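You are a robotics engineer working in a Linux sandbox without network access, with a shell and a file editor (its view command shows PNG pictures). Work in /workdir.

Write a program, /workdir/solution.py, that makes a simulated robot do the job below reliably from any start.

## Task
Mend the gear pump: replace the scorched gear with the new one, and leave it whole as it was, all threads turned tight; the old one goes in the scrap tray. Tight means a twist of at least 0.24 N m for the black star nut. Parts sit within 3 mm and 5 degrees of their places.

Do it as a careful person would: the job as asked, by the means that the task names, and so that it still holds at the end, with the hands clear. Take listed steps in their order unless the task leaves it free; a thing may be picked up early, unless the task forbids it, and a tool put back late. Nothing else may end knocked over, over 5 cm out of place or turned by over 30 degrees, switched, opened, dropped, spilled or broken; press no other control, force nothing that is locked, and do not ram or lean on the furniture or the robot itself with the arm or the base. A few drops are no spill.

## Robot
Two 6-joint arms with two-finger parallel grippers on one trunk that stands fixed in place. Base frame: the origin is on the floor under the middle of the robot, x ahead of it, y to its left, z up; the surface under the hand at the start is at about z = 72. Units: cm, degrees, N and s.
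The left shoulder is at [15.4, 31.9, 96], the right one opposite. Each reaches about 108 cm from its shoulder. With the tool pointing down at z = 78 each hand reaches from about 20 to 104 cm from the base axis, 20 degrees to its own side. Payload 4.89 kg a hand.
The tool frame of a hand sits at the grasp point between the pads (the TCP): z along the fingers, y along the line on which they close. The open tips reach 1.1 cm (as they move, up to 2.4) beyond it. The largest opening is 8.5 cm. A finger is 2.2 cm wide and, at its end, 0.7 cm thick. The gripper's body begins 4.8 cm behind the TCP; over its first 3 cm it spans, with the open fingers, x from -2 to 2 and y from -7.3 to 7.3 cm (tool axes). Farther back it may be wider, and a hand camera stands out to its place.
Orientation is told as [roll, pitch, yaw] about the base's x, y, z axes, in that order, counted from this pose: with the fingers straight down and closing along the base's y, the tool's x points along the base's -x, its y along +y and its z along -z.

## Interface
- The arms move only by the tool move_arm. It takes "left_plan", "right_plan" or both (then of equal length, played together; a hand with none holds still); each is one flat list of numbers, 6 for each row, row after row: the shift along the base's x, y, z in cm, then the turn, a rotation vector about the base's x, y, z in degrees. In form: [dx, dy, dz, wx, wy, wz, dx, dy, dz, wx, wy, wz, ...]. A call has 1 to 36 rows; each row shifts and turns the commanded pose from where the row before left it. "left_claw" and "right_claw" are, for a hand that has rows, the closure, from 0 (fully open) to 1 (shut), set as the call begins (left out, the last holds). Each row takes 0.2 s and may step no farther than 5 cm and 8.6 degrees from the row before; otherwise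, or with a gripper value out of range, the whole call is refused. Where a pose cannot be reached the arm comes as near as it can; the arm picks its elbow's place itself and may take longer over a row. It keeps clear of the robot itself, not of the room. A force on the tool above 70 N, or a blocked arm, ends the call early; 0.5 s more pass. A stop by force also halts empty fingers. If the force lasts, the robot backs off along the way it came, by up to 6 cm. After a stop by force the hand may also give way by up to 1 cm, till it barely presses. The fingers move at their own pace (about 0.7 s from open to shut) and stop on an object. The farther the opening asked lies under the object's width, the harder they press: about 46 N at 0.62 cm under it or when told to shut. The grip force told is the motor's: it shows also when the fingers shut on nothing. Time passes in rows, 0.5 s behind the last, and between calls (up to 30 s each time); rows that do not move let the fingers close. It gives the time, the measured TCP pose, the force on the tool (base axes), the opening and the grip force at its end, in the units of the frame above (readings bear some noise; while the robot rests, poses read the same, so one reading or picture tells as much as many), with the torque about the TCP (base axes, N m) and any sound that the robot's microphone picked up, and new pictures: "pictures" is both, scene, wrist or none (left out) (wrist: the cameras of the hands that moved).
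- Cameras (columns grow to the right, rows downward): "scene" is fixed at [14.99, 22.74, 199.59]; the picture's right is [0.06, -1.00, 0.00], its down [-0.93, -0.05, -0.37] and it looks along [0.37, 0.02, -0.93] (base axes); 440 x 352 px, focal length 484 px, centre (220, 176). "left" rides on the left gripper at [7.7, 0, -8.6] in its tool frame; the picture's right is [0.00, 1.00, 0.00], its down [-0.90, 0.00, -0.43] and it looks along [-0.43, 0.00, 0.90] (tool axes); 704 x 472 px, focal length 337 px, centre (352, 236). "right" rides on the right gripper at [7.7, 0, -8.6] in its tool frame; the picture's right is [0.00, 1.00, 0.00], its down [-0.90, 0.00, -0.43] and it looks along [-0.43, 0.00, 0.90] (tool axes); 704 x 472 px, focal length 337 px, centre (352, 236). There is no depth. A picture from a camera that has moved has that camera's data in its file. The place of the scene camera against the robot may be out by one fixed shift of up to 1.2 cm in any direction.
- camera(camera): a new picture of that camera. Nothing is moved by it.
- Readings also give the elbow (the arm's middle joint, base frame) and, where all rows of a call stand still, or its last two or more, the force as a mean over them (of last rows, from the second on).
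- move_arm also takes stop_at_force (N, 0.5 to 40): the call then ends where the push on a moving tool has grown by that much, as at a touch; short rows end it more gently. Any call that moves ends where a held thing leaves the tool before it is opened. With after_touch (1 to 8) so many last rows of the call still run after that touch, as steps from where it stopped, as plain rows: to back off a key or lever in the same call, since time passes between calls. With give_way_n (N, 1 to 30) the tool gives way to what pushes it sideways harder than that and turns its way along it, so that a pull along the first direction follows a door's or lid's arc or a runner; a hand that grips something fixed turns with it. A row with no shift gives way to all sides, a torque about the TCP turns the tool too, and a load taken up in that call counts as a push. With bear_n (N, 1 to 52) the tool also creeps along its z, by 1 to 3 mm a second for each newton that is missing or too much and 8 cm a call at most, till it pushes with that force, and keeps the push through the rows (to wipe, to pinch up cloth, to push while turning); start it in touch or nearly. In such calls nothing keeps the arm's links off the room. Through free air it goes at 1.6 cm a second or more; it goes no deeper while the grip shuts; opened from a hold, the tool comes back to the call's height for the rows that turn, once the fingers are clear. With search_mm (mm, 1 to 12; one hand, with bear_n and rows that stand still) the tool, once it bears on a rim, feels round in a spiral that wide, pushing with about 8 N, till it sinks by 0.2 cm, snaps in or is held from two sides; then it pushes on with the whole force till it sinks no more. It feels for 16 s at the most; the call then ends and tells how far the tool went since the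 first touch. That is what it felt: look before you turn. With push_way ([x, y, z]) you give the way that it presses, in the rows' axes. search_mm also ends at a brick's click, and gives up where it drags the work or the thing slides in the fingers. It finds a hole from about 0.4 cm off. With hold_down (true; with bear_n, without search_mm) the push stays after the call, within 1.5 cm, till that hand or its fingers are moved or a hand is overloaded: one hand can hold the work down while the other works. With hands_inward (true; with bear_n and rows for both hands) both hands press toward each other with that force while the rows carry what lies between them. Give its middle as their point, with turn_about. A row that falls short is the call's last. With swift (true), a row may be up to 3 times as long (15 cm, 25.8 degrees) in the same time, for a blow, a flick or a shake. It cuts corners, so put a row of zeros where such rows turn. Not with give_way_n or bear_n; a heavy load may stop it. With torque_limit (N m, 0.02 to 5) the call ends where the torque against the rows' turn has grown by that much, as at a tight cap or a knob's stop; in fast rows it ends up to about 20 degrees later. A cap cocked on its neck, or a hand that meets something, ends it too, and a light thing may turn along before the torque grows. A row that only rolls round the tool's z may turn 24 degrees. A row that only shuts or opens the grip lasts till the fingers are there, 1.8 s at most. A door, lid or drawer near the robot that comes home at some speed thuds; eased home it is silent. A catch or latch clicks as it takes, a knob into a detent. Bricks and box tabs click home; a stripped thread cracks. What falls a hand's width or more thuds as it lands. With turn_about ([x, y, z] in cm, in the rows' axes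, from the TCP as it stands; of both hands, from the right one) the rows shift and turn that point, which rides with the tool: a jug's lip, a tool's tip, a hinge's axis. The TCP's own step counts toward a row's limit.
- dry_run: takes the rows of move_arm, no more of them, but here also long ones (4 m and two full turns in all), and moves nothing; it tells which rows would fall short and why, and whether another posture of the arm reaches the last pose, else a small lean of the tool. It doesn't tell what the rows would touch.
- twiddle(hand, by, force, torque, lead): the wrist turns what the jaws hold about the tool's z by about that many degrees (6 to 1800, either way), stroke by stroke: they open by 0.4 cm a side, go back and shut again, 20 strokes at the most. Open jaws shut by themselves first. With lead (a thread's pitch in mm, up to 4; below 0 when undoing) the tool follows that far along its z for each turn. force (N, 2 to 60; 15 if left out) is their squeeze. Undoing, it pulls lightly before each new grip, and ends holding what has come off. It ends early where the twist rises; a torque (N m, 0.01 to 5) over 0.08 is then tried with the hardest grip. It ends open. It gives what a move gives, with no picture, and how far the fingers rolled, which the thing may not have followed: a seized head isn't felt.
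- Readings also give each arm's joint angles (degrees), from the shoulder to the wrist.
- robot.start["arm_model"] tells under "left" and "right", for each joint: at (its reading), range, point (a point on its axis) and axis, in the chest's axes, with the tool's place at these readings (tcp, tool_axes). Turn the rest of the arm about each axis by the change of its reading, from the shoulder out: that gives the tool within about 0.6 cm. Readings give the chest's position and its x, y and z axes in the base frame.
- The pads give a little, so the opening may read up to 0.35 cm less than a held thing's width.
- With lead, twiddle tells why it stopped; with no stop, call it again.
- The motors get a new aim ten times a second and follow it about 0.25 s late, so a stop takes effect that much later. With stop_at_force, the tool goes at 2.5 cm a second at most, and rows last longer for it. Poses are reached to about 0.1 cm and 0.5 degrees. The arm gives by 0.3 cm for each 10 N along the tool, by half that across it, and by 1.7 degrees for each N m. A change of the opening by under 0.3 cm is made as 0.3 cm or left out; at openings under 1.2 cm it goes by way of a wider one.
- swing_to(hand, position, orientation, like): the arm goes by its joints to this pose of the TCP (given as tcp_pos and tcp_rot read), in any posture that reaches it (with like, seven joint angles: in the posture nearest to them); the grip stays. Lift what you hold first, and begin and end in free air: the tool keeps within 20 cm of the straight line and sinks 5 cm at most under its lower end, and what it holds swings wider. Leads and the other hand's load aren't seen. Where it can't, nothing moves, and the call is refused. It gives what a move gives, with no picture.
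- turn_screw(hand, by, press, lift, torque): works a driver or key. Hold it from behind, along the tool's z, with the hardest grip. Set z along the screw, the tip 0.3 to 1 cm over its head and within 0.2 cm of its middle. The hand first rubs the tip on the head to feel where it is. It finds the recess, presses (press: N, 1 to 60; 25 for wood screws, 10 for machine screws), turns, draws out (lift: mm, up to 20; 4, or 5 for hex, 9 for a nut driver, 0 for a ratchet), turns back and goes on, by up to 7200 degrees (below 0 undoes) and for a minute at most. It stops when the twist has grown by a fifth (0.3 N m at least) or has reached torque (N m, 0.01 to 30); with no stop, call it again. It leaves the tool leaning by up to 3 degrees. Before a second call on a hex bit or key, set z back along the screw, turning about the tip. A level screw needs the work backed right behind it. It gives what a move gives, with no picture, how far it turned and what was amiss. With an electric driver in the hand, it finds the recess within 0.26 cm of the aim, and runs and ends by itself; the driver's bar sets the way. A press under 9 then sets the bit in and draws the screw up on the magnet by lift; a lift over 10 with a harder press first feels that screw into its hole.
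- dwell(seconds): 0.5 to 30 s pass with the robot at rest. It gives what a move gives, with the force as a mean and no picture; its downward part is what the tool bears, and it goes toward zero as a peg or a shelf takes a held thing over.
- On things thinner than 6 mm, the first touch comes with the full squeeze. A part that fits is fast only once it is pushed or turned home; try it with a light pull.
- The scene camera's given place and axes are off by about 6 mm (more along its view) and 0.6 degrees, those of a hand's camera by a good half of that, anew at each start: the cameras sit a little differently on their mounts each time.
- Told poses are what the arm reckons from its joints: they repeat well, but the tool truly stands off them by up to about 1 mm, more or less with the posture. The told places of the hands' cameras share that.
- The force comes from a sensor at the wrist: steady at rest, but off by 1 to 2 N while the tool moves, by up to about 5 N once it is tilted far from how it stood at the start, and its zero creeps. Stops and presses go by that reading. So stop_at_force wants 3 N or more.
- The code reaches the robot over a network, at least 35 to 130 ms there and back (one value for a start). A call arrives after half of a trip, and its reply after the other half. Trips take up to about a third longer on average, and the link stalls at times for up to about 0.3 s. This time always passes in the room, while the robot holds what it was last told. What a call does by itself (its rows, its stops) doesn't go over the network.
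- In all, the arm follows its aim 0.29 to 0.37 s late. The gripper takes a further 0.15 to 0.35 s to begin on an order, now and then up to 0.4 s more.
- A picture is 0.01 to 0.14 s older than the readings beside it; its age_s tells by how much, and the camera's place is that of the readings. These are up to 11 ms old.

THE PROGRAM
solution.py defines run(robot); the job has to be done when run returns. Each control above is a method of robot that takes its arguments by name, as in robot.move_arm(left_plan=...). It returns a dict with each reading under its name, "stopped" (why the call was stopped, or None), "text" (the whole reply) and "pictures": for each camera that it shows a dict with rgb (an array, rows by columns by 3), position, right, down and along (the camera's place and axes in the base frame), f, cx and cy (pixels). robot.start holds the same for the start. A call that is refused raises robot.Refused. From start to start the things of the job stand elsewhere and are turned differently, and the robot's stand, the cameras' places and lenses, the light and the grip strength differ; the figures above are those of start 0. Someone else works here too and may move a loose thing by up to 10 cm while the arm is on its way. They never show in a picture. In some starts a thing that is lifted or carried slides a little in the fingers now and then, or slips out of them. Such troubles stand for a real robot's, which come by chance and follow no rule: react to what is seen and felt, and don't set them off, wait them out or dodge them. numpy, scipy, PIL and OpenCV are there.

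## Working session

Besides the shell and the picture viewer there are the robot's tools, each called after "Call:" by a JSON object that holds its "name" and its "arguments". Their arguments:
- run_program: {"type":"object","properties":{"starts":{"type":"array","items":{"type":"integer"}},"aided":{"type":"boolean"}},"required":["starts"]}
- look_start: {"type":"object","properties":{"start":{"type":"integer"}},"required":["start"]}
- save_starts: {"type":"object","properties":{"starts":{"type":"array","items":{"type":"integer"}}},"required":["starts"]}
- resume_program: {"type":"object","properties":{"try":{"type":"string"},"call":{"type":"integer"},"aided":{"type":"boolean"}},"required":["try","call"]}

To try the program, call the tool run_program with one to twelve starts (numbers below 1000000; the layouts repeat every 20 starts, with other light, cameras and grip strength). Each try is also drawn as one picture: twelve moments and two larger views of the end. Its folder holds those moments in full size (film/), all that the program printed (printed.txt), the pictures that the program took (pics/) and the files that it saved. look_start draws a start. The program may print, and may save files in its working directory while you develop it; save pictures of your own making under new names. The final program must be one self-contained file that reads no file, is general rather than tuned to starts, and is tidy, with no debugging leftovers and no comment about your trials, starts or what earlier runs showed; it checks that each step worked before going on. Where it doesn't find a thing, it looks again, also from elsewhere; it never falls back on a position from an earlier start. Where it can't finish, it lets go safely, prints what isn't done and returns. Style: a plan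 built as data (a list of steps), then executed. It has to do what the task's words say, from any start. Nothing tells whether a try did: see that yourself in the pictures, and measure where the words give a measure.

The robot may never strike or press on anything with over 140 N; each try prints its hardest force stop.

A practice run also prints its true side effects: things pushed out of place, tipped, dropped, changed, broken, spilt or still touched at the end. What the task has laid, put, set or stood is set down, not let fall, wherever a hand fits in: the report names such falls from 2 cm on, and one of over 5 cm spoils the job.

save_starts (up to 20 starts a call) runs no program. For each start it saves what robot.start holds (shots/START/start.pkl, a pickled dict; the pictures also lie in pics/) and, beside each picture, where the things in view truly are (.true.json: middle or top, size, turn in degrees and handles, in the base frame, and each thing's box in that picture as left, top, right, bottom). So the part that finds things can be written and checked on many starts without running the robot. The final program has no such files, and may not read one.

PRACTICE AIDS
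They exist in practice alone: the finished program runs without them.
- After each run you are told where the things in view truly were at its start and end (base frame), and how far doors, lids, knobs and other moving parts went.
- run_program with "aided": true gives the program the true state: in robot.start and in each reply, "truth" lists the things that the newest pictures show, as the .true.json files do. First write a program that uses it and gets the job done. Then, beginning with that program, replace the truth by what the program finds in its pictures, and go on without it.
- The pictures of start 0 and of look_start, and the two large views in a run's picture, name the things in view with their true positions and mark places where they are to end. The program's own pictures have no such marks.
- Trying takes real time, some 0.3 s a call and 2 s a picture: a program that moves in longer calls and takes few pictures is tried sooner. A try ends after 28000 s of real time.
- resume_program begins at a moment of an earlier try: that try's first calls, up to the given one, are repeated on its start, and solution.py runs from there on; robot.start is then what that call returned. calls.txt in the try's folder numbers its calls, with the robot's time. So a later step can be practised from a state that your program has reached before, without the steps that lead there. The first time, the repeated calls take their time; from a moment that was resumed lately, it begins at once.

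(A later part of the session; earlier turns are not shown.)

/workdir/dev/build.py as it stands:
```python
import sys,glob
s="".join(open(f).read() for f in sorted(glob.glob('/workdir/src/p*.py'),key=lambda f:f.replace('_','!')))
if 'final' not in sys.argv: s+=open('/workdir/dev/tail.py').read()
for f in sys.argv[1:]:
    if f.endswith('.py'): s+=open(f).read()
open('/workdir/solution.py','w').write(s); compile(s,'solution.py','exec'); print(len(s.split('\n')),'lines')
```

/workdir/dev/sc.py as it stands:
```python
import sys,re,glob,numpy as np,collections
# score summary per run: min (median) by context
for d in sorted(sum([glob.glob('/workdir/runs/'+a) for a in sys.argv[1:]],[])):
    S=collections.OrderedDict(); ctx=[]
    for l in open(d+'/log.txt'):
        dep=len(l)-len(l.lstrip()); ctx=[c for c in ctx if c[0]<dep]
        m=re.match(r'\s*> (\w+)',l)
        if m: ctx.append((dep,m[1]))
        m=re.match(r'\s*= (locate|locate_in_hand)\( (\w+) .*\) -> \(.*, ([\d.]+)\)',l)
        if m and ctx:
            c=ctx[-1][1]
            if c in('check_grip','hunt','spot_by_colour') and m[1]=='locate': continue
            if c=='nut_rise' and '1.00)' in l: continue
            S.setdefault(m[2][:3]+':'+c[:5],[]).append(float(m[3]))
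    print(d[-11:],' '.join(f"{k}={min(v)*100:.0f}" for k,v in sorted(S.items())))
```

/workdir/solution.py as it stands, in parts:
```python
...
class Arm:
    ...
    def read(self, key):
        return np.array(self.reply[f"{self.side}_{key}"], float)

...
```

```bash
cd /workdir && sed -n 381,740p src/p4_job.py; cat dev/tail.py dev/inj.py
```

```text
            part.place = found
        return score > part.good + 0.07

    def look_round(self, part):
        """See a part from three sides and note how it lies; returns whether it is there."""
        views, above = [], moved(part.place, (0, 0, part.waist)) + (0, 0, 15)
        for yaw in (0, 80, -90):
            self.travel(above, (0, 0, yaw), gap=Arm.WIDEST)
            views.append(self.look())
        found, score = fit_freely(views, part.frame, fit_freely(views, part.frame, part.place)[0])
        if score > part.good - 0.05:
            part.place = self.levelled(part, found)
        return score > part.good - 0.05

    def see(self, part):
        return part.place is not None and ((part.level and self.look_down_on(part)) or self.look_round(part))

    def find(self, part):
        """See where exactly a part is. If it has been moved or has fallen, search the bench for it."""
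        if self.see(part):
            return
        last, count = part.place, 500000
        views = self.survey()
        places = self.pump[:3, 3] + self.rng.uniform((-21, -32, 0), (21, 36, 1), (count, 3))
        places[:, 2] = self.bench_z + self.rng.choice([0, 0, 2.5, STUD_Z], count) * self.rng.random(count)
        places = places[~Bench(self.pump[:3, 3], views).is_bare(places) | (self.rng.random(count) < 0.25)]
        found, score = locate_loose(views, part.frame, places, lambda *poses: self.could_lie(part, *poses), self.rng)
        homes = [(self.holder, IN_HOLDER), (self.pump, part.seat)] if part.name == "new gear" else []
        guesses = [base @ home for base, home in homes if home is not None]
        for guess in guesses + ([self.levelled(part, found)] if score > part.good - 0.15 else []):
            part.place = guess
            if self.see(part):
                return
        part.place = last
        raise Trouble(f"the {part.name} is not to be seen")

    # ---- handling

    def travel(self, place, turn, gap=None):
        """Go to a pose by way of a height at which hand and load clear everything, and come down with care."""
        arm, load = self.arm, hand_points(0)
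        if self.held:
            load = np.vstack([hand_points(self.grasp.width), moved(self.grip, cloud(self.held.solid, 99))])
        hang = -min(moved(pose((0, 0, 0), either), load)[:, 2].min() for either in (arm.turn, turn))
        clear = self.highest(self.held) + hang + 0.9
        if np.linalg.norm(arm.place[:2] - place[:2]) > 0.5 or np.abs(turn - arm.turn).max() > 5:
            if arm.place[2] < clear:
                arm.go((*arm.place[:2], clear), step=3.0)
            arm.go((*place[:2], max(clear, place[2])), turn, step=4.8, gap=gap)
        if place[2] < min(clear, arm.place[2]) - 0.1:
            arm.go(place, turn, step=0.5, gap=gap, stop_at_force=12)
        elif gap is not None or np.linalg.norm(arm.place - place) > 0.05:
            arm.go(place, turn, gap=gap)

    def hand_pose(self, goal, yaw):
        """Place and turn of the hand that put the held part at a goal, with the yaw nearest to the one given."""
        period = self.held.shape.period
        spin = wrap(yaw - turn_of(goal @ np.linalg.inv(self.grip))[2]) if self.grasp.plain else 0
        if self.held.shape is not NUT:
            spin = period * round(spin / period)
        hand = goal @ upright(0, 0, 0, spin) @ np.linalg.inv(self.grip)
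        turn = turn_of(hand)
        turn[2] = yaw + wrap(turn[2] - yaw)
        return hand[:3, 3], turn

    def pick(self, part):
        """Shut the jaws on a part that has just been seen."""
        grasp = self.choose_grasp(part)
        place, turn, grip = grasp.hand[:3, 3], turn_of(grasp.hand), np.linalg.inv(grasp.hand) @ part.place
        self.travel(moved(grasp.hand, (0, 0, 5)), turn, gap=grasp.opening)
        if self.arm.feel(place, 6, step=0.4):
            raise Trouble(f"the fingers met something on their way to the {part.name}")
        if grasp.plain:
            found, score = locate(self.look(), part.shape, part.place, 0.6, 4 if part.flat else 8)
            if score < part.good or np.linalg.norm(found[:2, 3] - place[:2]) > 0.35:
                raise Trouble(f"the {part.name} is not between the fingers")
            x, _, z = moved(np.linalg.inv(self.arm.hand), found[:3, 3])
            grip = upright(x, 0, z, 0 if part.flat else turn_of(found)[2] - turn[2])
        self.held, self.grasp, self.grip = part, grasp, grip
        self.arm.set_gap(0)
        self.check_held()

    def holds(self):
        return abs(self.arm.gap - self.grasp.width) < 0.5

    def check_held(self):
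        if not self.holds():
            raise Trouble(f"the {self.held.name} is not in the hand")

    def see_grip(self):
        """Note how the part sits in the hand now; returns whether that could be seen."""
        self.check_held()
        grip, score = locate_in_hand(self.look(), self.held.shape if self.grasp.plain else self.held.frame, self.grip)
        if score > self.held.good - 0.07:
            self.grip = grip
        return score > self.held.good - 0.07

    def lift(self):
        """Draw the held part straight off what it sits on."""
        height = self.bench_z + STUD_Z + 0.3 - (self.arm.hand @ self.grip)[2, 3] if self.on_pump(self.held) else 2.0
        if self.arm.feel(self.arm.place + (0, 0, np.clip(height, 0.5, 4.6)), 20, step=0.5):
            raise Trouble(f"the {self.held.name} does not come away")
        self.aloft = True
        self.check_held()

    def release(self):
        """Open the jaws and draw the hand back along its axis."""
        self.held, self.aloft = None, False
        self.arm.set_gap(self.grasp.opening)
        self.arm.go(moved(pose(self.arm.place, self.arm.turn), (0, 0, 6)), step=1.5)

    def set_down(self, goal):
        """Carry the held part to a pose, lower it till it touches, and let go."""
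        part = self.held
        place, turn = self.hand_pose(goal, self.grasp.yaw)
        self.travel(place + (0, 0, 3), turn)
        self.see_grip()
        place, turn = self.hand_pose(goal, turn[2])
        self.arm.go(place + (0, 0, 3), turn, step=0.5, stop_at_force=12)
        if not (self.arm.lower(place[2] + 0.8, 5, step=0.5) or self.arm.lower(place[2] - 1.5, 4, step=0.15)):
            raise Trouble(f"the {part.name} meets nothing to rest on")
        self.check_held()
        if self.arm.place[2] > place[2] + 0.7 and self.see_grip():
            now, meant = (moved(where, cloud(part.solid, 99))[:, 2].min() for where in (self.arm.hand @ self.grip, goal))
            if now > meant + 0.7:
                self.strangers.append(upright(*goal[:2, 3], self.bench_z))
                raise Trouble(f"something lies where the {part.name} was to go")
        part.place = goal
        self.release()

    def insert(self, yaw, rest=0.0):
        """Lower the held part onto the pump till it is at most rest above its seat, trying round if it catches."""
        part = self.held
        seat = self.pump @ part.seat
        place, turn = self.hand_pose(seat, yaw)
        self.travel(place + (0, 0, part.entry + 0.8), turn)
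        for x, y in PROBES:
            if not self.see_grip():
                break
            place, turn = self.hand_pose(upright(x, y, 0) @ seat, turn[2])
            self.arm.land(place + (0, 0, part.entry + 0.5), turn)
            self.arm.lower(place[2] + rest - 0.45, 5)
            self.check_held()
            if self.arm.read("tcp_pos")[2] - place[2] < rest + 0.2:
                part.place, self.aloft = seat @ upright(0, 0, rest), False
                return
            self.arm.go((*self.arm.place[:2], place[2] + part.entry + 0.5), step=0.5)
        self.grasp.plain, self.grasp.rest = False, upright(0, 0, 0, turn_of(self.grip)[2])
        raise Trouble(f"the {part.name} needs a fresh grip")

    def recover(self):
        """Get into a state from which a step can begin again."""
        self.arm.play([np.zeros(6)] * 4)
        if self.held and not (self.aloft and self.holds()):
            if self.aloft:
                self.held.place = None
            self.held, self.aloft = None, False
            self.arm.set_gap(self.grasp.opening)
        if self.arm.place[2] < self.bench_z + 20:
            self.arm.move(moved(pose(self.arm.place, self.arm.turn), (0, 0, 4)), step=1.0)
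            if not self.held:
                self.arm.move((*self.arm.place[:2], self.bench_z + 24), step=3.0)

    def let_go(self):
        """Leave whatever is still in the hand resting on something, and draw back."""
        if self.held:
            try:
                self.keep_spot(self.held)
                self.set_down(self.held.spot @ self.grasp.rest)
            except Trouble:
                self.arm.lower(self.bench_z + 2, 5, step=0.5)
                self.aloft = False
        self.recover()

    # ---- the nuts

    def regrip(self, nut, rise, yaw):
        """Take the nut on its stud afresh, with the wrist wound to a yaw."""
        self.arm.set_gap(nut.opening)
        self.arm.roll(yaw, angle=22.0)
        self.arm.go(moved(self.pump @ nut.seat, (0, 0, nut.grasp + rise)), (0, 0, yaw))
        self.arm.set_gap(0)
        self.check_held()

    def nut_rise(self, nut):
        """Open the jaws and see how far the nut stands above its seat."""
        self.arm.set_gap(nut.opening)
        if not self.see_nut(nut):
            raise Trouble(f"the {nut.name} is not on its stud")
        return self.off_seat(nut)[1]

    def caught(self):
        """Whether the thread holds the nut in the hand against a light pull."""
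        before = self.arm.read("ft_force")[2]
        self.arm.move(self.arm.place + (0, 0, 0.3), step=0.15)
        if min(before, 0) - self.arm.read("ft_force")[2] < 3 and self.arm.read("ft_force")[2] > -4:
            return False
        self.arm.move(self.arm.place - (0, 0, 0.3), step=0.15)
        return True

    def unscrew(self, nut):
        low, high = self.arm.yaw_range
        rise = self.off_seat(nut)[1]
        for stroke in range(14):
            self.regrip(nut, rise, low)
            if self.arm.roll(high, PITCH, angle=22.0):
                raise Trouble(f"the {nut.name} does not turn")
            rise += PITCH * (high - low) / 360
            if rise > 0.6 and not self.caught():
                if self.arm.feel(self.arm.place + (0, 0, 1.2), 12, step=0.4):
                    raise Trouble(f"the {nut.name} is still on its thread")
                self.grip[:3, :3], self.grip[:2, 3] = np.eye(3), 0
                self.arm.roll(0)
                return
            if stroke % 2:
                rise = self.nut_rise(nut)
        raise Trouble(f"the {nut.name} does not come off")

    def screw_down(self, nut):
        low, high = self.arm.yaw_range
        rise = self.off_seat(nut)[1]
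        for _ in range(14):
            if rise > 0.6:
                self.arm.move(self.arm.place - (0, 0, 0.1))
            stopped = self.arm.roll(low, PITCH, angle=20.0 if rise > 0.25 else 10.0, torque_limit=SEATED_TWIST)
            rise = self.nut_rise(nut)
            if stopped and rise < 0.2:
                return
            self.regrip(nut, max(rise, 0.05), high)
        raise Trouble(f"the {nut.name} does not go down")

    # ---- the steps

    def clear_right_arm(self):
        right = Arm(self.robot, "right")
        right.go((*right.place[:2], max(right.place[2], REST[2])))
        right.go(REST, (0, 0, 0))

    def take_off(self, name):
        """Take a part off the pump and leave it lying handy on the bench."""
        part = self.parts[name]
        for _ in range(6):
            if not self.held:
                self.find(part)
                if self.is_handy(part) and not self.on_pump(part):
                    return
            self.keep_spot(part)
            if not self.held:
                self.pick(part)
                if self.on_stud(part):
                    self.unscrew(part)
                self.lift()
            self.set_down(part.spot @ self.grasp.rest)
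        raise Trouble(f"the {name} does not come to lie on the bench")

    def scrap(self, name):
        part = self.parts[name]
        for _ in range(4):
            if not self.held:
                self.find(part)
                if self.in_tray(part):
                    return
                self.pick(part)
                self.lift()
            if self.grasp.plain:
                self.find_tray()
            self.set_down(self.tray @ IN_TRAY if self.grasp.plain else part.spot @ self.grasp.rest)
        raise Trouble(f"the {name} does not get into the tray")

    def put_on(self, name):
        """Fetch a part and fit it to the pump."""
        part = self.parts[name]
        for _ in range(7):
            if not self.held:
                self.find(part)
                if self.seated(part):
                    return
                self.pick(part)
                if not self.on_stud(part):
                    self.lift()
            if not self.grasp.plain:
                self.keep_spot(part)
                self.set_down(part.spot @ self.grasp.rest)
                continue
            if part.shape is not NUT:
                self.insert(self.usual_yaw(part))
            else:
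                if self.aloft:
                    self.travel(moved(self.pump @ part.seat, (0, 0, part.grasp + 3.1)), (0, 0, 0))
                    self.arm.roll(self.arm.yaw_range[1])
                    self.insert(self.arm.turn[2], rest=0.8)
                self.screw_down(part)
            self.release()
        raise Trouble(f"the {name} does not come to sit in its place")

    def tighten(self, name):
        """Turn a nut till it resists firmly, and prove with a fresh grip that it holds the twist."""
        nut = self.parts[name]
        self.put_on(name)
        self.pick(nut)
        for _ in range(8):
            self.regrip(nut, 0, 70)
            self.arm.roll(-38, angle=3.0, torque_limit=TIGHT_TWIST)
            self.regrip(nut, 0, 70)
            if self.arm.roll(34, angle=2.0, torque_limit=PROOF_TWIST) and abs(self.nut_rise(nut)) < 0.2:
                self.release()
                return
        raise Trouble(f"the {name} does not get tight")

    def withdraw(self):
        self.travel(self.pump[:3, 3] + (-3, 0, 24), (0, 0, 0), gap=Arm.WIDEST)
        if self.look().agreement(WHOLE_PUMP, self.pump)[0] < GOOD - 0.05:
            raise Trouble("the pump does not look whole")


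PLAN = [
    ("move the right arm out of the way", Job.clear_right_arm),
    ("find and measure the pump", Job.measure_pump),
    ("map the bench", Job.map_bench),
    ("take off the first nut", Job.take_off, "first nut"),
    ("take off the second nut", Job.take_off, "second nut"),
    ("take off the cover", Job.take_off, "cover"),
    ("take off the wear plate", Job.take_off, "wear plate"),
    ("inspect the gears", Job.inspect_gears),
    ("put the scorched gear in the scrap tray", Job.scrap, "scorched gear"),
    ("inspect the empty pocket", Job.inspect_pocket),
    ("fit the new gear", Job.put_on, "new gear"),
    ("fit the wear plate", Job.put_on, "wear plate"),
    ("fit the cover", Job.put_on, "cover"),
    ("screw on the second nut", Job.put_on, "second nut"),
    ("screw on the first nut", Job.put_on, "first nut"),
    ("tighten the second nut", Job.tighten, "second nut"),
    ("tighten the first nut", Job.tighten, "first nut"),
    ("withdraw and check the pump", Job.withdraw),
]


def run(robot):
    job = Job(robot)
    for number, (words, action, *arguments) in enumerate(PLAN):
        for _ in range(6):
            try:
                action(job, *arguments)
                break
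            except Trouble as trouble:
                print(f"Trouble with the step to {words}: {trouble}.")
                job.recover()
        else:
            job.let_go()
            print("Not done: " + "; ".join(step[0] for step in PLAN[number:]) + ".")
            return
    print("The pump is mended.")


# ======== DEV TAIL (not part of the final program) ========
import pickle as _pk, functools as _ft, time as _tm
np.set_printoptions(suppress=True, precision=2, linewidth=250)
_log=open("log.txt","w",buffering=1); _S=dict(n=0,calls=0,depth=0,truth=[],job=None,prev={})
def _L(*a): print(" "*_S["depth"],*a,file=_log)
def _f(v):
    if isinstance(v,Part): return v.name
    if isinstance(v,Grasp): return f"G{_f(v.hand)} open{v.opening} plain={v.plain} rest{_f(v.rest)} yaw{v.yaw:.0f}"
    if isinstance(v,np.ndarray) and len(v)>50: return f"[{len(v)}]"
    if isinstance(v,np.random.Generator): return ""
    if isinstance(v,Shape): return [k for k,x in globals().items() if x is v][0]
    if isinstance(v,np.ndarray) and v.shape==(4,4): return f"<{v[:3,3]} {turn_of(v).round(1)}>"
    if isinstance(v,(tuple,list)): return "("+", ".join(_f(x) for x in v)+")"
    if isinstance(v,(float,np.floating)): return f"{v:.2f}"
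    if isinstance(v,(Job,View)): return ""
    return str(v)[:90]
def _trace(fn,enter):
    @_ft.wraps(fn)
    def w(*a,**k):
        head=fn.__name__+"("+" ".join(_f(x) for x in a if not callable(x) or isinstance(x,Shape))+")"
        if enter: _L(">",head)
        _S["depth"]+=1; t=_tm.process_time(); q=_S.get("quiet"); _S["quiet"]=q or fn.__name__ in("locate_in_hand","locate_loose")
        try: r=fn(*a,**k)
        except Exception as e: _S["depth"]-=1; _S["quiet"]=q; _L("!!",fn.__name__,repr(e)[:200]); raise
        _S["depth"]-=1; _S["quiet"]=q
        if not q and (r is not None or not enter): _L("=",head if not enter else fn.__name__,"->",_f(r),f"[{_tm.process_time()-t:.1f}s]" if _tm.process_time()-t>2 else "")
        return r
    return w
for _n,_v in list(vars(Job).items()):
    if callable(_v) and _n not in("__init__","look","usual_yaw","grasp_pose","hand_pose","check_held","holds","travel","see") and not _n.startswith(("is_","obst","clearance")): setattr(Job,_n,_trace(_v,True))
for _n in ("choose_grasp","keep_spot"): setattr(Scene,_n,_trace(getattr(Scene,_n),True))
PLAN=[(s[0],getattr(Job,s[1].__name__),*s[2:]) for s in PLAN]
for _n in [n for n in ("locate","locate_in_hand","redness","locate_loose","fit_freely") if n in globals()]: globals()[_n]=_trace(globals()[_n],False)
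_NAMES={"first nut":"black star nut","second nut":"black star nut","cover":"gear pump cover","wear plate":"bronze wear plate"}
def _held(r):
    j=_S["job"]
    if not(j and j.held and r.get("truth") and "left_tcp_pos" in r): return ""
    H=pose(r["left_tcp_pos"],r["left_tcp_rot"]); c=[t for t in r["truth"] if t["name"]==_NAMES.get(j.held.name,j.held.name) and "centre" in t]
    if not c: return "HELD unseen"
    t=min(c,key=lambda t:np.linalg.norm(t["centre"]-H[:3,3]))
    return f"HELD {moved(np.linalg.inv(H),t['centre'])} yaw {t['yaw']} tilt {t['tilt']}"
class _Robot:
    def __init__(s,r): s.r=r; s.start=r.start; s.Refused=r.Refused
    def __getattr__(s,name):
        def call(**k):
            r=getattr(s.r,name)(**k); _S["calls"]+=1
            if name=="camera":
                _S["n"]+=1; j=_S["job"]; p=dict(r["pictures"][k["camera"]]); p.update(truth=r.get("truth"),tcp=j.arm.read("tcp_pos"),rot=j.arm.read("tcp_rot"),gap=j.arm.gap,mount=j.mount,pump=j.pump,grip=j.grip,held=j.held and j.held.name)
                _pk.dump(p,open(f"v{_S['n']:03d}.pkl","wb")); _L(f"PIC v{_S['n']:03d} #{_S['calls']}")
                for t in r.get("truth") or []:
                    if "centre" in t and t["name"] in("wooden gear holder","scrap tray","gear pump leaflet"):
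                        o=_S["prev"].get(t["name"]); _S["prev"][t["name"]]=t["centre"]
                        if o and np.linalg.norm(np.subtract(o,t["centre"]))>.3: _L("MOVED",t["name"],o,t["centre"])
            elif name!="dry_run":
                side="right" if "right_plan" in k else "left"
                extra=[l[:160] for l in r["text"].split("\n") if not l.startswith(("left_","right_","chest","time_s","left joints","right joints"))]
                o=" ".join(f"{a[:6]}={_f(v)}" for a,v in k.items() if not a.endswith("plan"))
                _L(f"#{_S['calls']} t{r['time_s']:.0f} {name if name!='move_arm' else ''}{o} p{np.array(r[side+'_tcp_pos'])} r{np.array(r[side+'_tcp_rot'])} F{np.array(r[side+'_ft_force'])} Tz{r[side+'_torque'][2]} g{r[side+'_finger_gap']}/{r[side+'_grip_force']}",_held(r),*extra)
            return r
        return call
_init=Job.__init__
def _init2(s,r): _S["job"]=s; _init(s,r)
Job.__init__=_init2
_run=run
def run(robot):
    try: _run(_Robot(robot))
    finally:
        j=_S["job"]; _L("END mount",j.mount,"pump",_f(j.pump)); _pk.dump((j.bench.bare,j.bench.corner) if j.bench else None,open("bench.pk","wb"))

# ---- induced drops (dev only): once per crossing of plate and cover
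_travel=Job.travel; _done=set()
def _inj(self,place,turn,gap=None):
    part=self.held
    if part and part.name in INJ_PARTS and self.aloft and self.grasp.plain:
        rng=_S.setdefault("rng",np.random.default_rng(int(self.robot.start["pictures"]["left"]["rgb"].sum())+INJ_SEED))
        c=self.pump[:2,3]; a,b=self.arm.place[:2]-c,place[:2]-c; far=a if np.linalg.norm(a)>np.linalg.norm(b) else b
        key=(part.name,far is a)
        if key not in _done and np.linalg.norm(far)>8 and np.linalg.norm(a-b)>5:
            _done.add(key); d=rng.uniform(*INJ_RANGE); p=c+far/np.linalg.norm(far)*d
            z=self.highest(part)-self.grip[2,3]+.9
            self.arm.go((*self.arm.place[:2],z)); self.arm.go((*p,z),turn,step=4.8)
            self.arm.set_gap(part.width+.35); self.arm.play([np.zeros(6)]*2); self.arm.set_gap(0); self.arm.play([np.zeros(6)]*5)
            T=[t for t in self.arm.reply.get("truth") or [] if t["name"]==_NAMES.get(part.name,part.name)]
            _L("INJ",part.name,"at",(p-c).round(1),"->",[((np.array(t["centre"])-self.pump[:3,3]).round(1),t["yaw"],t["tilt"]) for t in T],"gap",self.arm.gap)
            raise Trouble("induced drop")
    return _travel(self,place,turn,gap)
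Job.travel=_inj
INJ_PARTS=("cover","wear plate"); INJ_RANGE=(.5,10); INJ_SEED=0
```

```bash
cd /workdir && ls runs | tail; python dev/sc.py 'runs/022*' 2>&1 | tail -30; grep -n "keep_spot\|Trouble\|!!" runs/022_start27/log.txt | head -20; grep -n "see_nut" runs/022_start27/log.txt | head -5
```

```text
019_start23
019_start24
019_start25
019_start26
019_start27
019_start28
020_start25
021_start25
022_start26
022_start27
78:  > keep_spot( wear plate)
79:  > keep_spot( cover)
80:  > keep_spot( first nut)
81:  > keep_spot( second nut)
93:  > keep_spot( first nut)
212:  > keep_spot( second nut)
327:  > keep_spot( cover)
367:  > keep_spot( wear plate)
87:    > see_nut( first nut)
91:    = see_nut -> True 
117:    > see_nut( first nut)
121:    = see_nut -> True 
137:    > see_nut( first nut)
```

```bash
cd /workdir && cat runs/022_start27/printed.txt | tail -5; grep -v "^ *#" runs/022_start27/log.txt | cut -c1-170 | awk 'NR>30' | grep -v "PIC\|regrip\|caught\|nut_rise\|see_nut" | head -220
```

```text
The pump is mended.
    = locate( HOLDER <[40.1 -1.  71.9] [0. 0. 0.]> 3) -> (<[38.3  -3.91 71.9 ] [ 0.  0. -0.]>, 0.52) 
    = locate( HOLDER <[19.9  14.73 71.9 ] [0. 0. 0.]> 3) -> (<[18.4  17.68 71.9 ] [  0.    0.  -35.6]>, 0.56) 
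    = locate( HOLDER <[61.84 -1.04 71.9 ] [0. 0. 0.]> 3) -> (<[58.83 -3.9  71.9 ] [ 0.   0.  -0.2]>, 0.31) 
    = locate( HOLDER <[23.78 33.17 71.9 ] [0. 0. 0.]> 3) -> (<[21.52 32.15 71.9 ] [ 0.   0.  -0.2]>, 0.52) 
    = locate( HOLDER <[70.84 23.26 71.9 ] [0. 0. 0.]> 3) -> (<[69.62 23.3  71.9 ] [  0.    0.  -23.1]>, 0.49) 
   = spot_by_colour -> (<[54.41 10.86 71.9 ] [ 0.   0.  11.7]>, 0.96) 
   > spot_by_colour(  TRAY (0, 14, 0.40) 2.00 4 [44.47 25.   71.9 ] 40)
    = locate( TRAY <[55.18 46.04 71.9 ] [0. 0. 0.]> 4) -> (<[54.91 46.76 71.9 ] [ 0.   0.  89.8]>, 0.87) 
   = spot_by_colour -> (<[54.91 46.76 71.9 ] [ 0.   0.  89.8]>, 0.87) 
   > spot_by_colour(  HOLDER (30, 16, 0.16) 1.80 3 [44.47 25.   71.9 ] 40)
    = locate( HOLDER <[54.09 10.96 71.9 ] [0. 0. 0.]> 3) -> (<[54.48 10.83 71.9 ] [ 0.   0.  11.7]>, 0.97) 
    = locate( HOLDER <[43.78 -2.31 71.9 ] [0. 0. 0.]> 3) -> (<[45.57 -5.09 71.9 ] [ 0.   0.  -0.2]>, 0.21) 
    = locate( HOLDER <[67.12 -2.33 71.9 ] [0. 0. 0.]> 3) -> (<[68.72 -5.13 71.9 ] [ 0.   0.  -0.1]>, 0.24) 
    = locate( HOLDER <[28.58 -2.33 71.9 ] [0. 0. 0.]> 3) -> (<[28.49 -5.06 71.9 ] [ 0.   0.  -0.2]>, 0.44) 
    = locate( HOLDER <[43.56 25.26 71.9 ] [0. 0. 0.]> 3) -> (<[46.54 24.1  71.9 ] [0.  0.  0.1]>, 0.39) 
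    = locate( HOLDER <[21.97  2.6  71.9 ] [0. 0. 0.]> 3) -> (<[21.54  1.63 71.9 ] [ 0.   0.  -0.2]>, 0.60) 
    = locate( HOLDER <[23.69 15.07 71.9 ] [0. 0. 0.]> 3) -> (<[21.54 12.63 71.9 ] [ 0.   0.  -0.2]>, 0.51) 
   = spot_by_colour -> (<[54.48 10.83 71.9 ] [ 0.   0.  11.7]>, 0.97) 
   > spot_by_colour(  TRAY (0, 14, 0.40) 2.00 4 [44.47 25.   71.9 ] 40)
    = locate( TRAY <[54.44 48.7  71.9 ] [0. 0. 0.]> 4) -> (<[54.85 46.95 71.9 ] [ 0.   0.  89.7]>, 0.88) 
   = spot_by_colour -> (<[54.85 46.95 71.9 ] [ 0.   0.  89.7]>, 0.88) 
   > spot_by_colour(  HOLDER (30, 16, 0.16) 1.80 3 [44.47 25.   71.9 ] 40)
    = locate( HOLDER <[54.22 12.   71.9 ] [0. 0. 0.]> 3) -> (<[54.48 10.87 71.9 ] [ 0.   0.  11.7]>, 0.98) 
    = locate( HOLDER <[45.11 -1.77 71.9 ] [0. 0. 0.]> 3) -> (<[46.07 -4.52 71.9 ] [0.  0.  0.2]>, 0.22) 
    = locate( HOLDER <[18.76  5.59 71.9 ] [0. 0. 0.]> 3) -> (<[18.01  7.72 71.9 ] [ 0.   0.  37.2]>, 0.38) 
    = locate( HOLDER <[29.28 -1.76 71.9 ] [0. 0. 0.]> 3) -> (<[28.79 -4.51 71.9 ] [0. 0. 0.]>, 0.47) 
    = locate( HOLDER <[18.46 14.47 71.9 ] [0. 0. 0.]> 3) -> (<[21.8  12.95 71.9 ] [ 0.   0.  -0.1]>, 0.31) 
    = locate( HOLDER <[60.11 -2.1  71.9 ] [0. 0. 0.]> 3) -> (<[57.1   0.64 71.9 ] [ 0.   0.  -2.4]>, 0.27) 
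    = locate( HOLDER <[69.45 24.96 71.9 ] [0. 0. 0.]> 3) -> (<[69.52 25.23 71.9 ] [  0.   0. -18.]>, 0.43) 
   = spot_by_colour -> (<[54.48 10.87 71.9 ] [ 0.   0.  11.7]>, 0.98) 
  = survey -> (, , ) [2.2s]
  > keep_spot( wear plate)
  > keep_spot( cover)
  > keep_spot( first nut)
  > keep_spot( second nut)
 > take_off( first nut)
  > find( first nut)
   > look_down_on( first nut)
     = locate( NUT <[44.48 29.7  81.5 ] [  0.   0. -90.]> 1.00) -> (<[44.28 29.68 81.5 ] [   0.     0.  -102.7]>, 0.70) 
     = locate( NUT <[44.48 29.7  81.11] [  0.   0. -90.]> 0.30) -> (<[44.44 29.7  81.11] [   0.    0. -103.]>, 0.88) 
   = look_down_on -> True 
  > keep_spot( first nut)
  > pick( first nut)
   > choose_grasp( first nut)
   = choose_grasp -> G<[44.48 29.7  84.22] [0. 0. 0.]> open4.6 plain=True rest<[0. 0. 0.] [0. 0. 0.]> yaw0 
   = locate( NUT <[44.48 29.7  81.02] [   0.    0. -103.]> 0.60 8) -> (<[44.51 29.69 81.02] [   0.     0.  -102.7]>, 0.76) 
  > unscrew( first nut)
     = locate( NUT <[44.48 29.7  81.5 ] [  0.   0. -90.]> 1.00) -> (<[44.59 29.66 81.5 ] [  0.   0. -79.]>, 0.67) 
     = locate( NUT <[44.48 29.7  81.35] [  0.   0. -90.]> 0.30) -> (<[44.47 29.7  81.35] [  0.    0.  -80.2]>, 0.75) 
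     = locate( NUT <[44.48 29.7  81.5 ] [  0.   0. -90.]> 1.00) -> (<[44.41 29.71 81.5 ] [   0.     0.  -108.6]>, 0.72) 
     = locate( NUT <[44.48 29.7  81.59] [  0.   0. -90.]> 0.30) -> (<[44.48 29.69 81.59] [   0.     0.  -108.9]>, 0.75) 
     = locate( NUT <[44.48 29.7  81.5 ] [  0.   0. -90.]> 1.00) -> (<[44.25 29.79 81.5 ] [  0.    0.  -85.4]>, 0.53) 
     = locate( NUT <[44.48 29.7  81.81] [  0.   0. -90.]> 0.30) -> (<[44.52 29.69 81.81] [  0.    0.  -85.8]>, 0.78) 
  > lift()
  > set_down( <[34.47 25.   71.9 ] [0. 0. 0.]>)
   > see_grip()
    = locate_in_hand( NUT <[ 0.    0.   -3.26] [0. 0. 0.]>) -> (<[-0.14  0.01 -3.56] [  0.1  -0.  -35.4]>, 0.74) [3.4s]
   = see_grip -> True [3.4s]
   > release()
  > find( first nut)
   > look_down_on( first nut)
    = locate( NUT <[34.47 25.   71.9 ] [0. 0. 0.]> 2.00 180) -> (<[34.4  24.88 71.9 ] [ 0.  0. 16.]>, 0.85) 
   = look_down_on -> True 
 > take_off( second nut)
  > find( second nut)
   > look_down_on( second nut)
     = locate( NUT <[44.47 20.3  81.5 ] [  0.   0. -90.]> 1.00) -> (<[44.29 20.28 81.5 ] [   0.     0.  -102.5]>, 0.72) 
     = locate( NUT <[44.47 20.3  81.14] [  0.   0. -90.]> 0.30) -> (<[44.43 20.29 81.14] [   0.     0.  -102.7]>, 0.86) 
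   = look_down_on -> True 
  > keep_spot( second nut)
  > pick( second nut)
   > choose_grasp( second nut)
   = choose_grasp -> G<[44.47 20.3  84.27] [0. 0. 0.]> open4.6 plain=True rest<[0. 0. 0.] [0. 0. 0.]> yaw0 
   = locate( NUT <[44.47 20.3  81.07] [   0.     0.  -102.7]> 0.60 8) -> (<[44.44 20.33 81.07] [   0.     0.  -102.8]>, 0.80) 
  > unscrew( second nut)
     = locate( NUT <[44.47 20.3  81.5 ] [  0.   0. -90.]> 1.00) -> (<[44.59 20.25 81.5 ] [  0.    0.  -82.3]>, 0.64) 
     = locate( NUT <[44.47 20.3  81.33] [  0.   0. -90.]> 0.30) -> (<[44.49 20.32 81.33] [  0.    0.  -81.1]>, 0.74) 
     = locate( NUT <[44.47 20.3  81.5 ] [  0.   0. -90.]> 1.00) -> (<[44.47 20.31 81.5 ] [   0.     0.  -110.2]>, 0.76) 
     = locate( NUT <[44.47 20.3  81.51] [  0.   0. -90.]> 0.30) -> (<[44.47 20.3  81.51] [   0.     0.  -110.3]>, 0.77) 
     = locate( NUT <[44.47 20.3  81.5 ] [  0.   0. -90.]> 1.00) -> (<[44.28 20.39 81.5 ] [  0.    0.  -89.7]>, 0.51) 
     = locate( NUT <[44.47 20.3  81.76] [  0.   0. -90.]> 0.30) -> (<[44.46 20.3  81.76] [  0.    0.  -87.6]>, 0.76) 
  > lift()
  > set_down( <[34.47 17.   71.9 ] [0. 0. 0.]>)
   > see_grip()
    = locate_in_hand( NUT <[ 0.    0.   -3.24] [0. 0. 0.]>) -> (<[-0.23  0.01 -3.56] [  0.1   0.2 -13.7]>, 0.77) 
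   = see_grip -> True 
   > release()
  > find( second nut)
   > look_down_on( second nut)
    = locate( NUT <[34.47 17.   71.9 ] [0. 0. 0.]> 2.00 180) -> (<[34.42 16.86 71.9 ] [  0.    0.  -13.5]>, 0.87) 
   = look_down_on -> True 
 > take_off( cover)
  > find( cover)
   > look_down_on( cover)
    = locate( COVER <[44.47 25.   78.9 ] [  0.   0. -90.]> 2.00 15) -> (<[44.45 24.98 78.9 ] [  0.    0.  -90.1]>, 0.83) 
   = look_down_on -> True 
  > keep_spot( cover)
  > pick( cover)
   > choose_grasp( cover)
   = choose_grasp -> G<[44.45 24.98 81.5 ] [  0.    0.  -90.1]> open7.4 plain=True rest<[0. 0. 0.] [0. 0. 0.]> yaw-90 
   = locate( COVER <[44.45 24.98 78.9 ] [  0.    0.  -90.1]> 0.60 4) -> (<[44.47 25.   78.9 ] [  0.    0.  -90.1]>, 0.80) 
  > lift()
  > set_down( <[40.47 47.   71.9 ] [  0.   0. -90.]>)
   > see_grip()
    = locate_in_hand( COVER <[-0.08  0.   -2.7 ] [0. 0. 0.]>) -> (<[-0.05 -0.02 -2.74] [-0.1  0.2  0.1]>, 0.82) 
   = see_grip -> True 
   > release()
  > find( cover)
   > look_down_on( cover)
    = locate( COVER <[40.47 47.   71.9 ] [  0.   0. -90.]> 2.00 15) -> (<[40.42 46.99 71.9 ] [  0.    0.  -90.2]>, 0.91) 
   = look_down_on -> True 
 > take_off( wear plate)
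  > find( wear plate)
   > look_down_on( wear plate)
    = locate( PLATE <[44.47 25.   78.1 ] [  0.   0. -90.]> 2.00 15) -> (<[44.43 25.   78.1 ] [  0.    0.  -90.1]>, 0.79) 
   = look_down_on -> True 
  > keep_spot( wear plate)
  > pick( wear plate)
   > choose_grasp( wear plate)
   = choose_grasp -> G<[44.43 25.   80.25] [  0.    0.  -90.1]> open7.4 plain=True rest<[0. 0. 0.] [0. 0. 0.]> yaw-90 
   = locate( PLATE <[44.43 25.   78.1 ] [  0.    0.  -90.1]> 0.60 4) -> (<[44.42 25.   78.1 ] [  0.    0.  -90.2]>, 0.79) 
  > lift()
  > set_down( <[42.47  7.   71.9 ] [  0.   0. -90.]>)
   > see_grip()
    = locate_in_hand( PLATE <[-0.06  0.   -2.24] [0. 0. 0.]>) -> (<[-0.05 -0.01 -2.27] [-0.1  0.1  0.1]>, 0.83) 
   = see_grip -> True 
   > release()
  > find( wear plate)
   > look_down_on( wear plate)
    = locate( PLATE <[42.47  7.   71.9 ] [  0.   0. -90.]> 2.00 15) -> (<[42.4   6.88 71.9 ] [  0.    0.  -90.2]>, 0.93) 
   = look_down_on -> True 
 > inspect_gears()
  = locate( GEAR <[44.47 26.62 75.7 ] [  0.   0. -90.]> 0.30) -> (<[44.47 26.65 75.7 ] [  0.    0.  -90.1]>, 0.83) 
  = locate( GEAR <[44.47 23.37 75.7 ] [  0.   0. -90.]> 0.30) -> (<[44.46 23.4  75.7 ] [   0.     0.  -108.1]>, 0.73) 
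  = redness( <[44.47 26.65 75.7 ] [  0.    0.  -90.1]>) -> -0.01 
  = redness( <[44.46 23.4  75.7 ] [   0.     0.  -108.1]>) -> 0.15 
 > scrap( scorched gear)
  > find( scorched gear)
   > look_down_on( scorched gear)
    = locate( GEAR <[44.46 23.4  75.7 ] [   0.     0.  -108.1]> 2.00 180) -> (<[44.43 23.39 75.7 ] [   0.     0.  -107.9]>, 0.81) 
   = look_down_on -> True 
  > pick( scorched gear)
   > choose_grasp( scorched gear)
   = choose_grasp -> G<[44.43 23.39 80.9 ] [  0.   0. -90.]> open3.5 plain=True rest<[0. 0. 0.] [0. 0. 0.]> yaw-90 
   = locate( GEAR <[44.43 23.39 75.7 ] [   0.     0.  -107.9]> 0.60 8) -> (<[44.46 23.37 75.7 ] [   0.    0. -108.]>, 0.70) 
  > lift()
  > find_tray()
   > spot_by_colour(  TRAY (0, 14, 0.40) 2.00 4 [54.85 46.95 71.9 ] 20)
    = locate( TRAY <[54.88 47.19 71.9 ] [0. 0. 0.]> 4) -> (<[54.91 47.27 71.9 ] [ 0.   0.  89.8]>, 0.64) 
   = spot_by_colour -> (<[54.91 47.27 71.9 ] [ 0.   0.  89.8]>, 0.64) 
  > set_down( <[54.91 47.27 72.3 ] [ 0.   0.  89.8]>)
   > see_grip()
    = locate_in_hand( GEAR <[-0.09  0.   -5.28] [  0.   0. -18.]>) -> (<[-0.11 -0.   -5.28] [  0.   -0.  -21.8]>, 0.59) 
   = see_grip -> True 
   > release()
  > find( scorched gear)
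   > look_down_on( scorched gear)
    = locate( GEAR <[54.91 47.27 72.3 ] [ 0.   0.  89.8]> 2.00 180) -> (<[54.91 47.14 72.3 ] [ 0.   0.  88.9]>, 0.67) 
   = look_down_on -> True 
 > inspect_pocket()
  = locate( GEAR <[44.47 26.62 75.7 ] [  0.   0. -90.]> 0.30) -> (<[44.44 26.65 75.7 ] [  0.   0. -90.]>, 0.75) 
 > put_on( new gear)
  > find( new gear)
   > look_down_on( new gear)
    = locate( GEAR <[54.48 10.87 72.9 ] [ 0.   0.  11.7]> 2.00 180) -> (<[54.57 10.9  72.9 ] [ 0.   0.  -6.3]>, 0.71) 
   = look_down_on -> True 
  > pick( new gear)
   > choose_grasp( new gear)
   = choose_grasp -> G<[54.57 10.9  78.1 ] [  0.   0. -90.]> open3.5 plain=True rest<[0. 0. 0.] [0. 0. 0.]> yaw-90 
   = locate( GEAR <[54.57 10.9  72.9 ] [ 0.   0.  -6.3]> 0.60 8) -> (<[54.58 10.9  72.9 ] [ 0.   0.  -6.3]>, 0.72) 
  > lift()
  > insert( -90.04)
   > see_grip()
    = locate_in_hand( GEAR <[-0.16  0.   -5.23] [ 0.   0.  83.7]>) -> (<[-0.17 -0.02 -5.23] [-0.  -0.  83.7]>, 0.57) 
   = see_grip -> True 
  > release()
  > find( new gear)
   > look_down_on( new gear)
    = locate( GEAR <[44.47 23.37 75.7 ] [  0.    0.  -72.1]> 2.00 180) -> (<[44.46 23.41 75.7 ] [  0.    0.  -72.2]>, 0.87) 
   = look_down_on -> True 
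 > put_on( wear plate)
  > find( wear plate)
   > look_down_on( wear plate)
    = locate( PLATE <[42.4   6.88 71.9 ] [  0.    0.  -90.2]> 2.00 15) -> (<[42.4   6.92 71.9 ] [  0.    0.  -90.2]>, 0.91) 
   = look_down_on -> True 
  > pick( wear plate)
   > choose_grasp( wear plate)
   = choose_grasp -> G<[42.4   6.92 74.05] [  0.    0.  -90.2]> open7.4 plain=True rest<[0. 0. 0.] [0. 0. 0.]> yaw-90 
   = locate( PLATE <[42.4   6.92 71.9 ] [  0.    0.  -90.2]> 0.60 4) -> (<[42.41  6.9  71.9 ] [  0.    0.  -90.3]>, 0.78) 
  > lift()
  > insert( -90.04)
   > see_grip()
    = locate_in_hand( PLATE <[-0.01  0.   -2.29] [0. 0. 0.]>) -> (<[-0.01 -0.03 -2.31] [-0.  -0.1  0.3]>, 0.85) 
   = see_grip -> True 
  > release()
  > find( wear plate)
   > look_down_on( wear plate)
    = locate( PLATE <[44.47 25.   78.1 ] [  0.   0. -90.]> 2.00 15) -> (<[44.52 25.02 78.1 ] [  0.    0.  -90.4]>, 0.80) 
   = look_down_on -> True 
 > put_on( cover)
  > find( cover)
   > look_down_on( cover)
    = locate( COVER <[40.42 46.99 71.9 ] [  0.    0.  -90.2]> 2.00 15) -> (<[40.4  46.99 71.9 ] [  0.    0.  -90.2]>, 0.92) 
   = look_down_on -> True 
  > pick( cover)
   > choose_grasp( cover)
   = choose_grasp -> G<[40.4  46.99 74.5 ] [  0.    0.  -90.2]> open7.4 plain=True rest<[0. 0. 0.] [0. 0. 0.]> yaw-90 
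   = locate( COVER <[40.4  46.99 71.9 ] [  0.    0.  -90.2]> 0.60 4) -> (<[40.4  46.99 71.9 ] [  0.    0.  -90.2]>, 0.82) 
  > lift()
  > insert( -90.04)
   > see_grip()
    = locate_in_hand( COVER <[-0.03  0.   -2.65] [0. 0. 0.]>) -> (<[ 0.01 -0.03 -2.71] [-0.  -0.2  0.1]>, 0.82) 
   = see_grip -> True 
  > release()
  > find( cover)
   > look_down_on( cover)
    = locate( COVER <[44.47 25.   78.9 ] [  0.   0. -90.]> 2.00 15) -> (<[44.52 24.96 78.9 ] [  0.    0.  -90.4]>, 0.85) 
   = look_down_on -> True 
 > put_on( second nut)
  > find( second nut)
```

```bash
cd /workdir && python dev/build.py dev/inj.py && python -c "import ast;ast.parse(open('solution.py').read())" && cat dev/sc.py dev/tr.py dev/m2.py
```

```text
1493 lines
import sys,re,glob,numpy as np,collections
# score summary per run: min (median) by context
for d in sorted(sum([glob.glob('/workdir/runs/'+a) for a in sys.argv[1:]],[])):
    S=collections.OrderedDict(); ctx=[]
    for l in open(d+'/log.txt'):
        dep=len(l)-len(l.lstrip()); ctx=[c for c in ctx if c[0]<dep]
        m=re.match(r'\s*> (\w+)',l)
        if m: ctx.append((dep,m[1]))
        m=re.match(r'\s*= (locate|locate_in_hand)\( (\w+) .*\) -> \(.*, ([\d.]+)\)',l)
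        if m and ctx:
            c=ctx[-1][1]
            if c in('check_grip','hunt','spot_by_colour') and m[1]=='locate': continue
            if c=='nut_rise' and '1.00)' in l: continue
            S.setdefault(m[2][:3]+':'+c[:5],[]).append(float(m[3]))
    print(d[-11:],' '.join(f"{k}={min(v)*100:.0f}" for k,v in sorted(S.items())))
import sys,re,glob
# usage: tr.py glob before after
B,A=int(sys.argv[2]),int(sys.argv[3])
for d in sorted(glob.glob('/workdir/runs/'+sys.argv[1])):
    L=open(d+'/log.txt').read().split('\n'); show=set()
    for i,l in enumerate(L):
        if ('!!' in l and '!!' not in L[i-1]) or 'MOVED' in l: show|=set(range(max(0,i-B),min(len(L),i+A+1)))
    if show: print('=====',d)
    for i in sorted(show):
        l=L[i]; l=re.sub(r'; the commanded pose.*','',l); l=re.sub(r'\(left hand\): ','',l); l=re.sub(r' +',' ',l); l=l.replace('the force on the tool changed by as much as was asked','force')
        print(l[:230])
        if i+1 not in show: print('...')
import sys,pickle,glob,numpy as np
from PIL import Image,ImageDraw
# m2.py cols width files...
cols,W=int(sys.argv[1]),int(sys.argv[2]); fs=sum([sorted(glob.glob('/workdir/runs/'+a)) for a in sys.argv[3:]],[]); H=int(W*472/704)
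S=Image.new('RGB',(W*cols,H*((len(fs)+cols-1)//cols)))
for i,f in enumerate(fs):
    im=Image.fromarray(np.asarray(pickle.load(open(f,'rb'))['rgb']).astype(np.uint8)) if f.endswith('pkl') else Image.open(f).convert('RGB')
    s=min(W/im.width,H/im.height); im=im.resize((int(im.width*s),int(im.height*s)),Image.LANCZOS); ImageDraw.Draw(im).text((3,3),f[14:],fill=(255,255,0)); S.paste(im,(i%cols*W,i//cols*H))
S.save('/workdir/view/m1.png')
```

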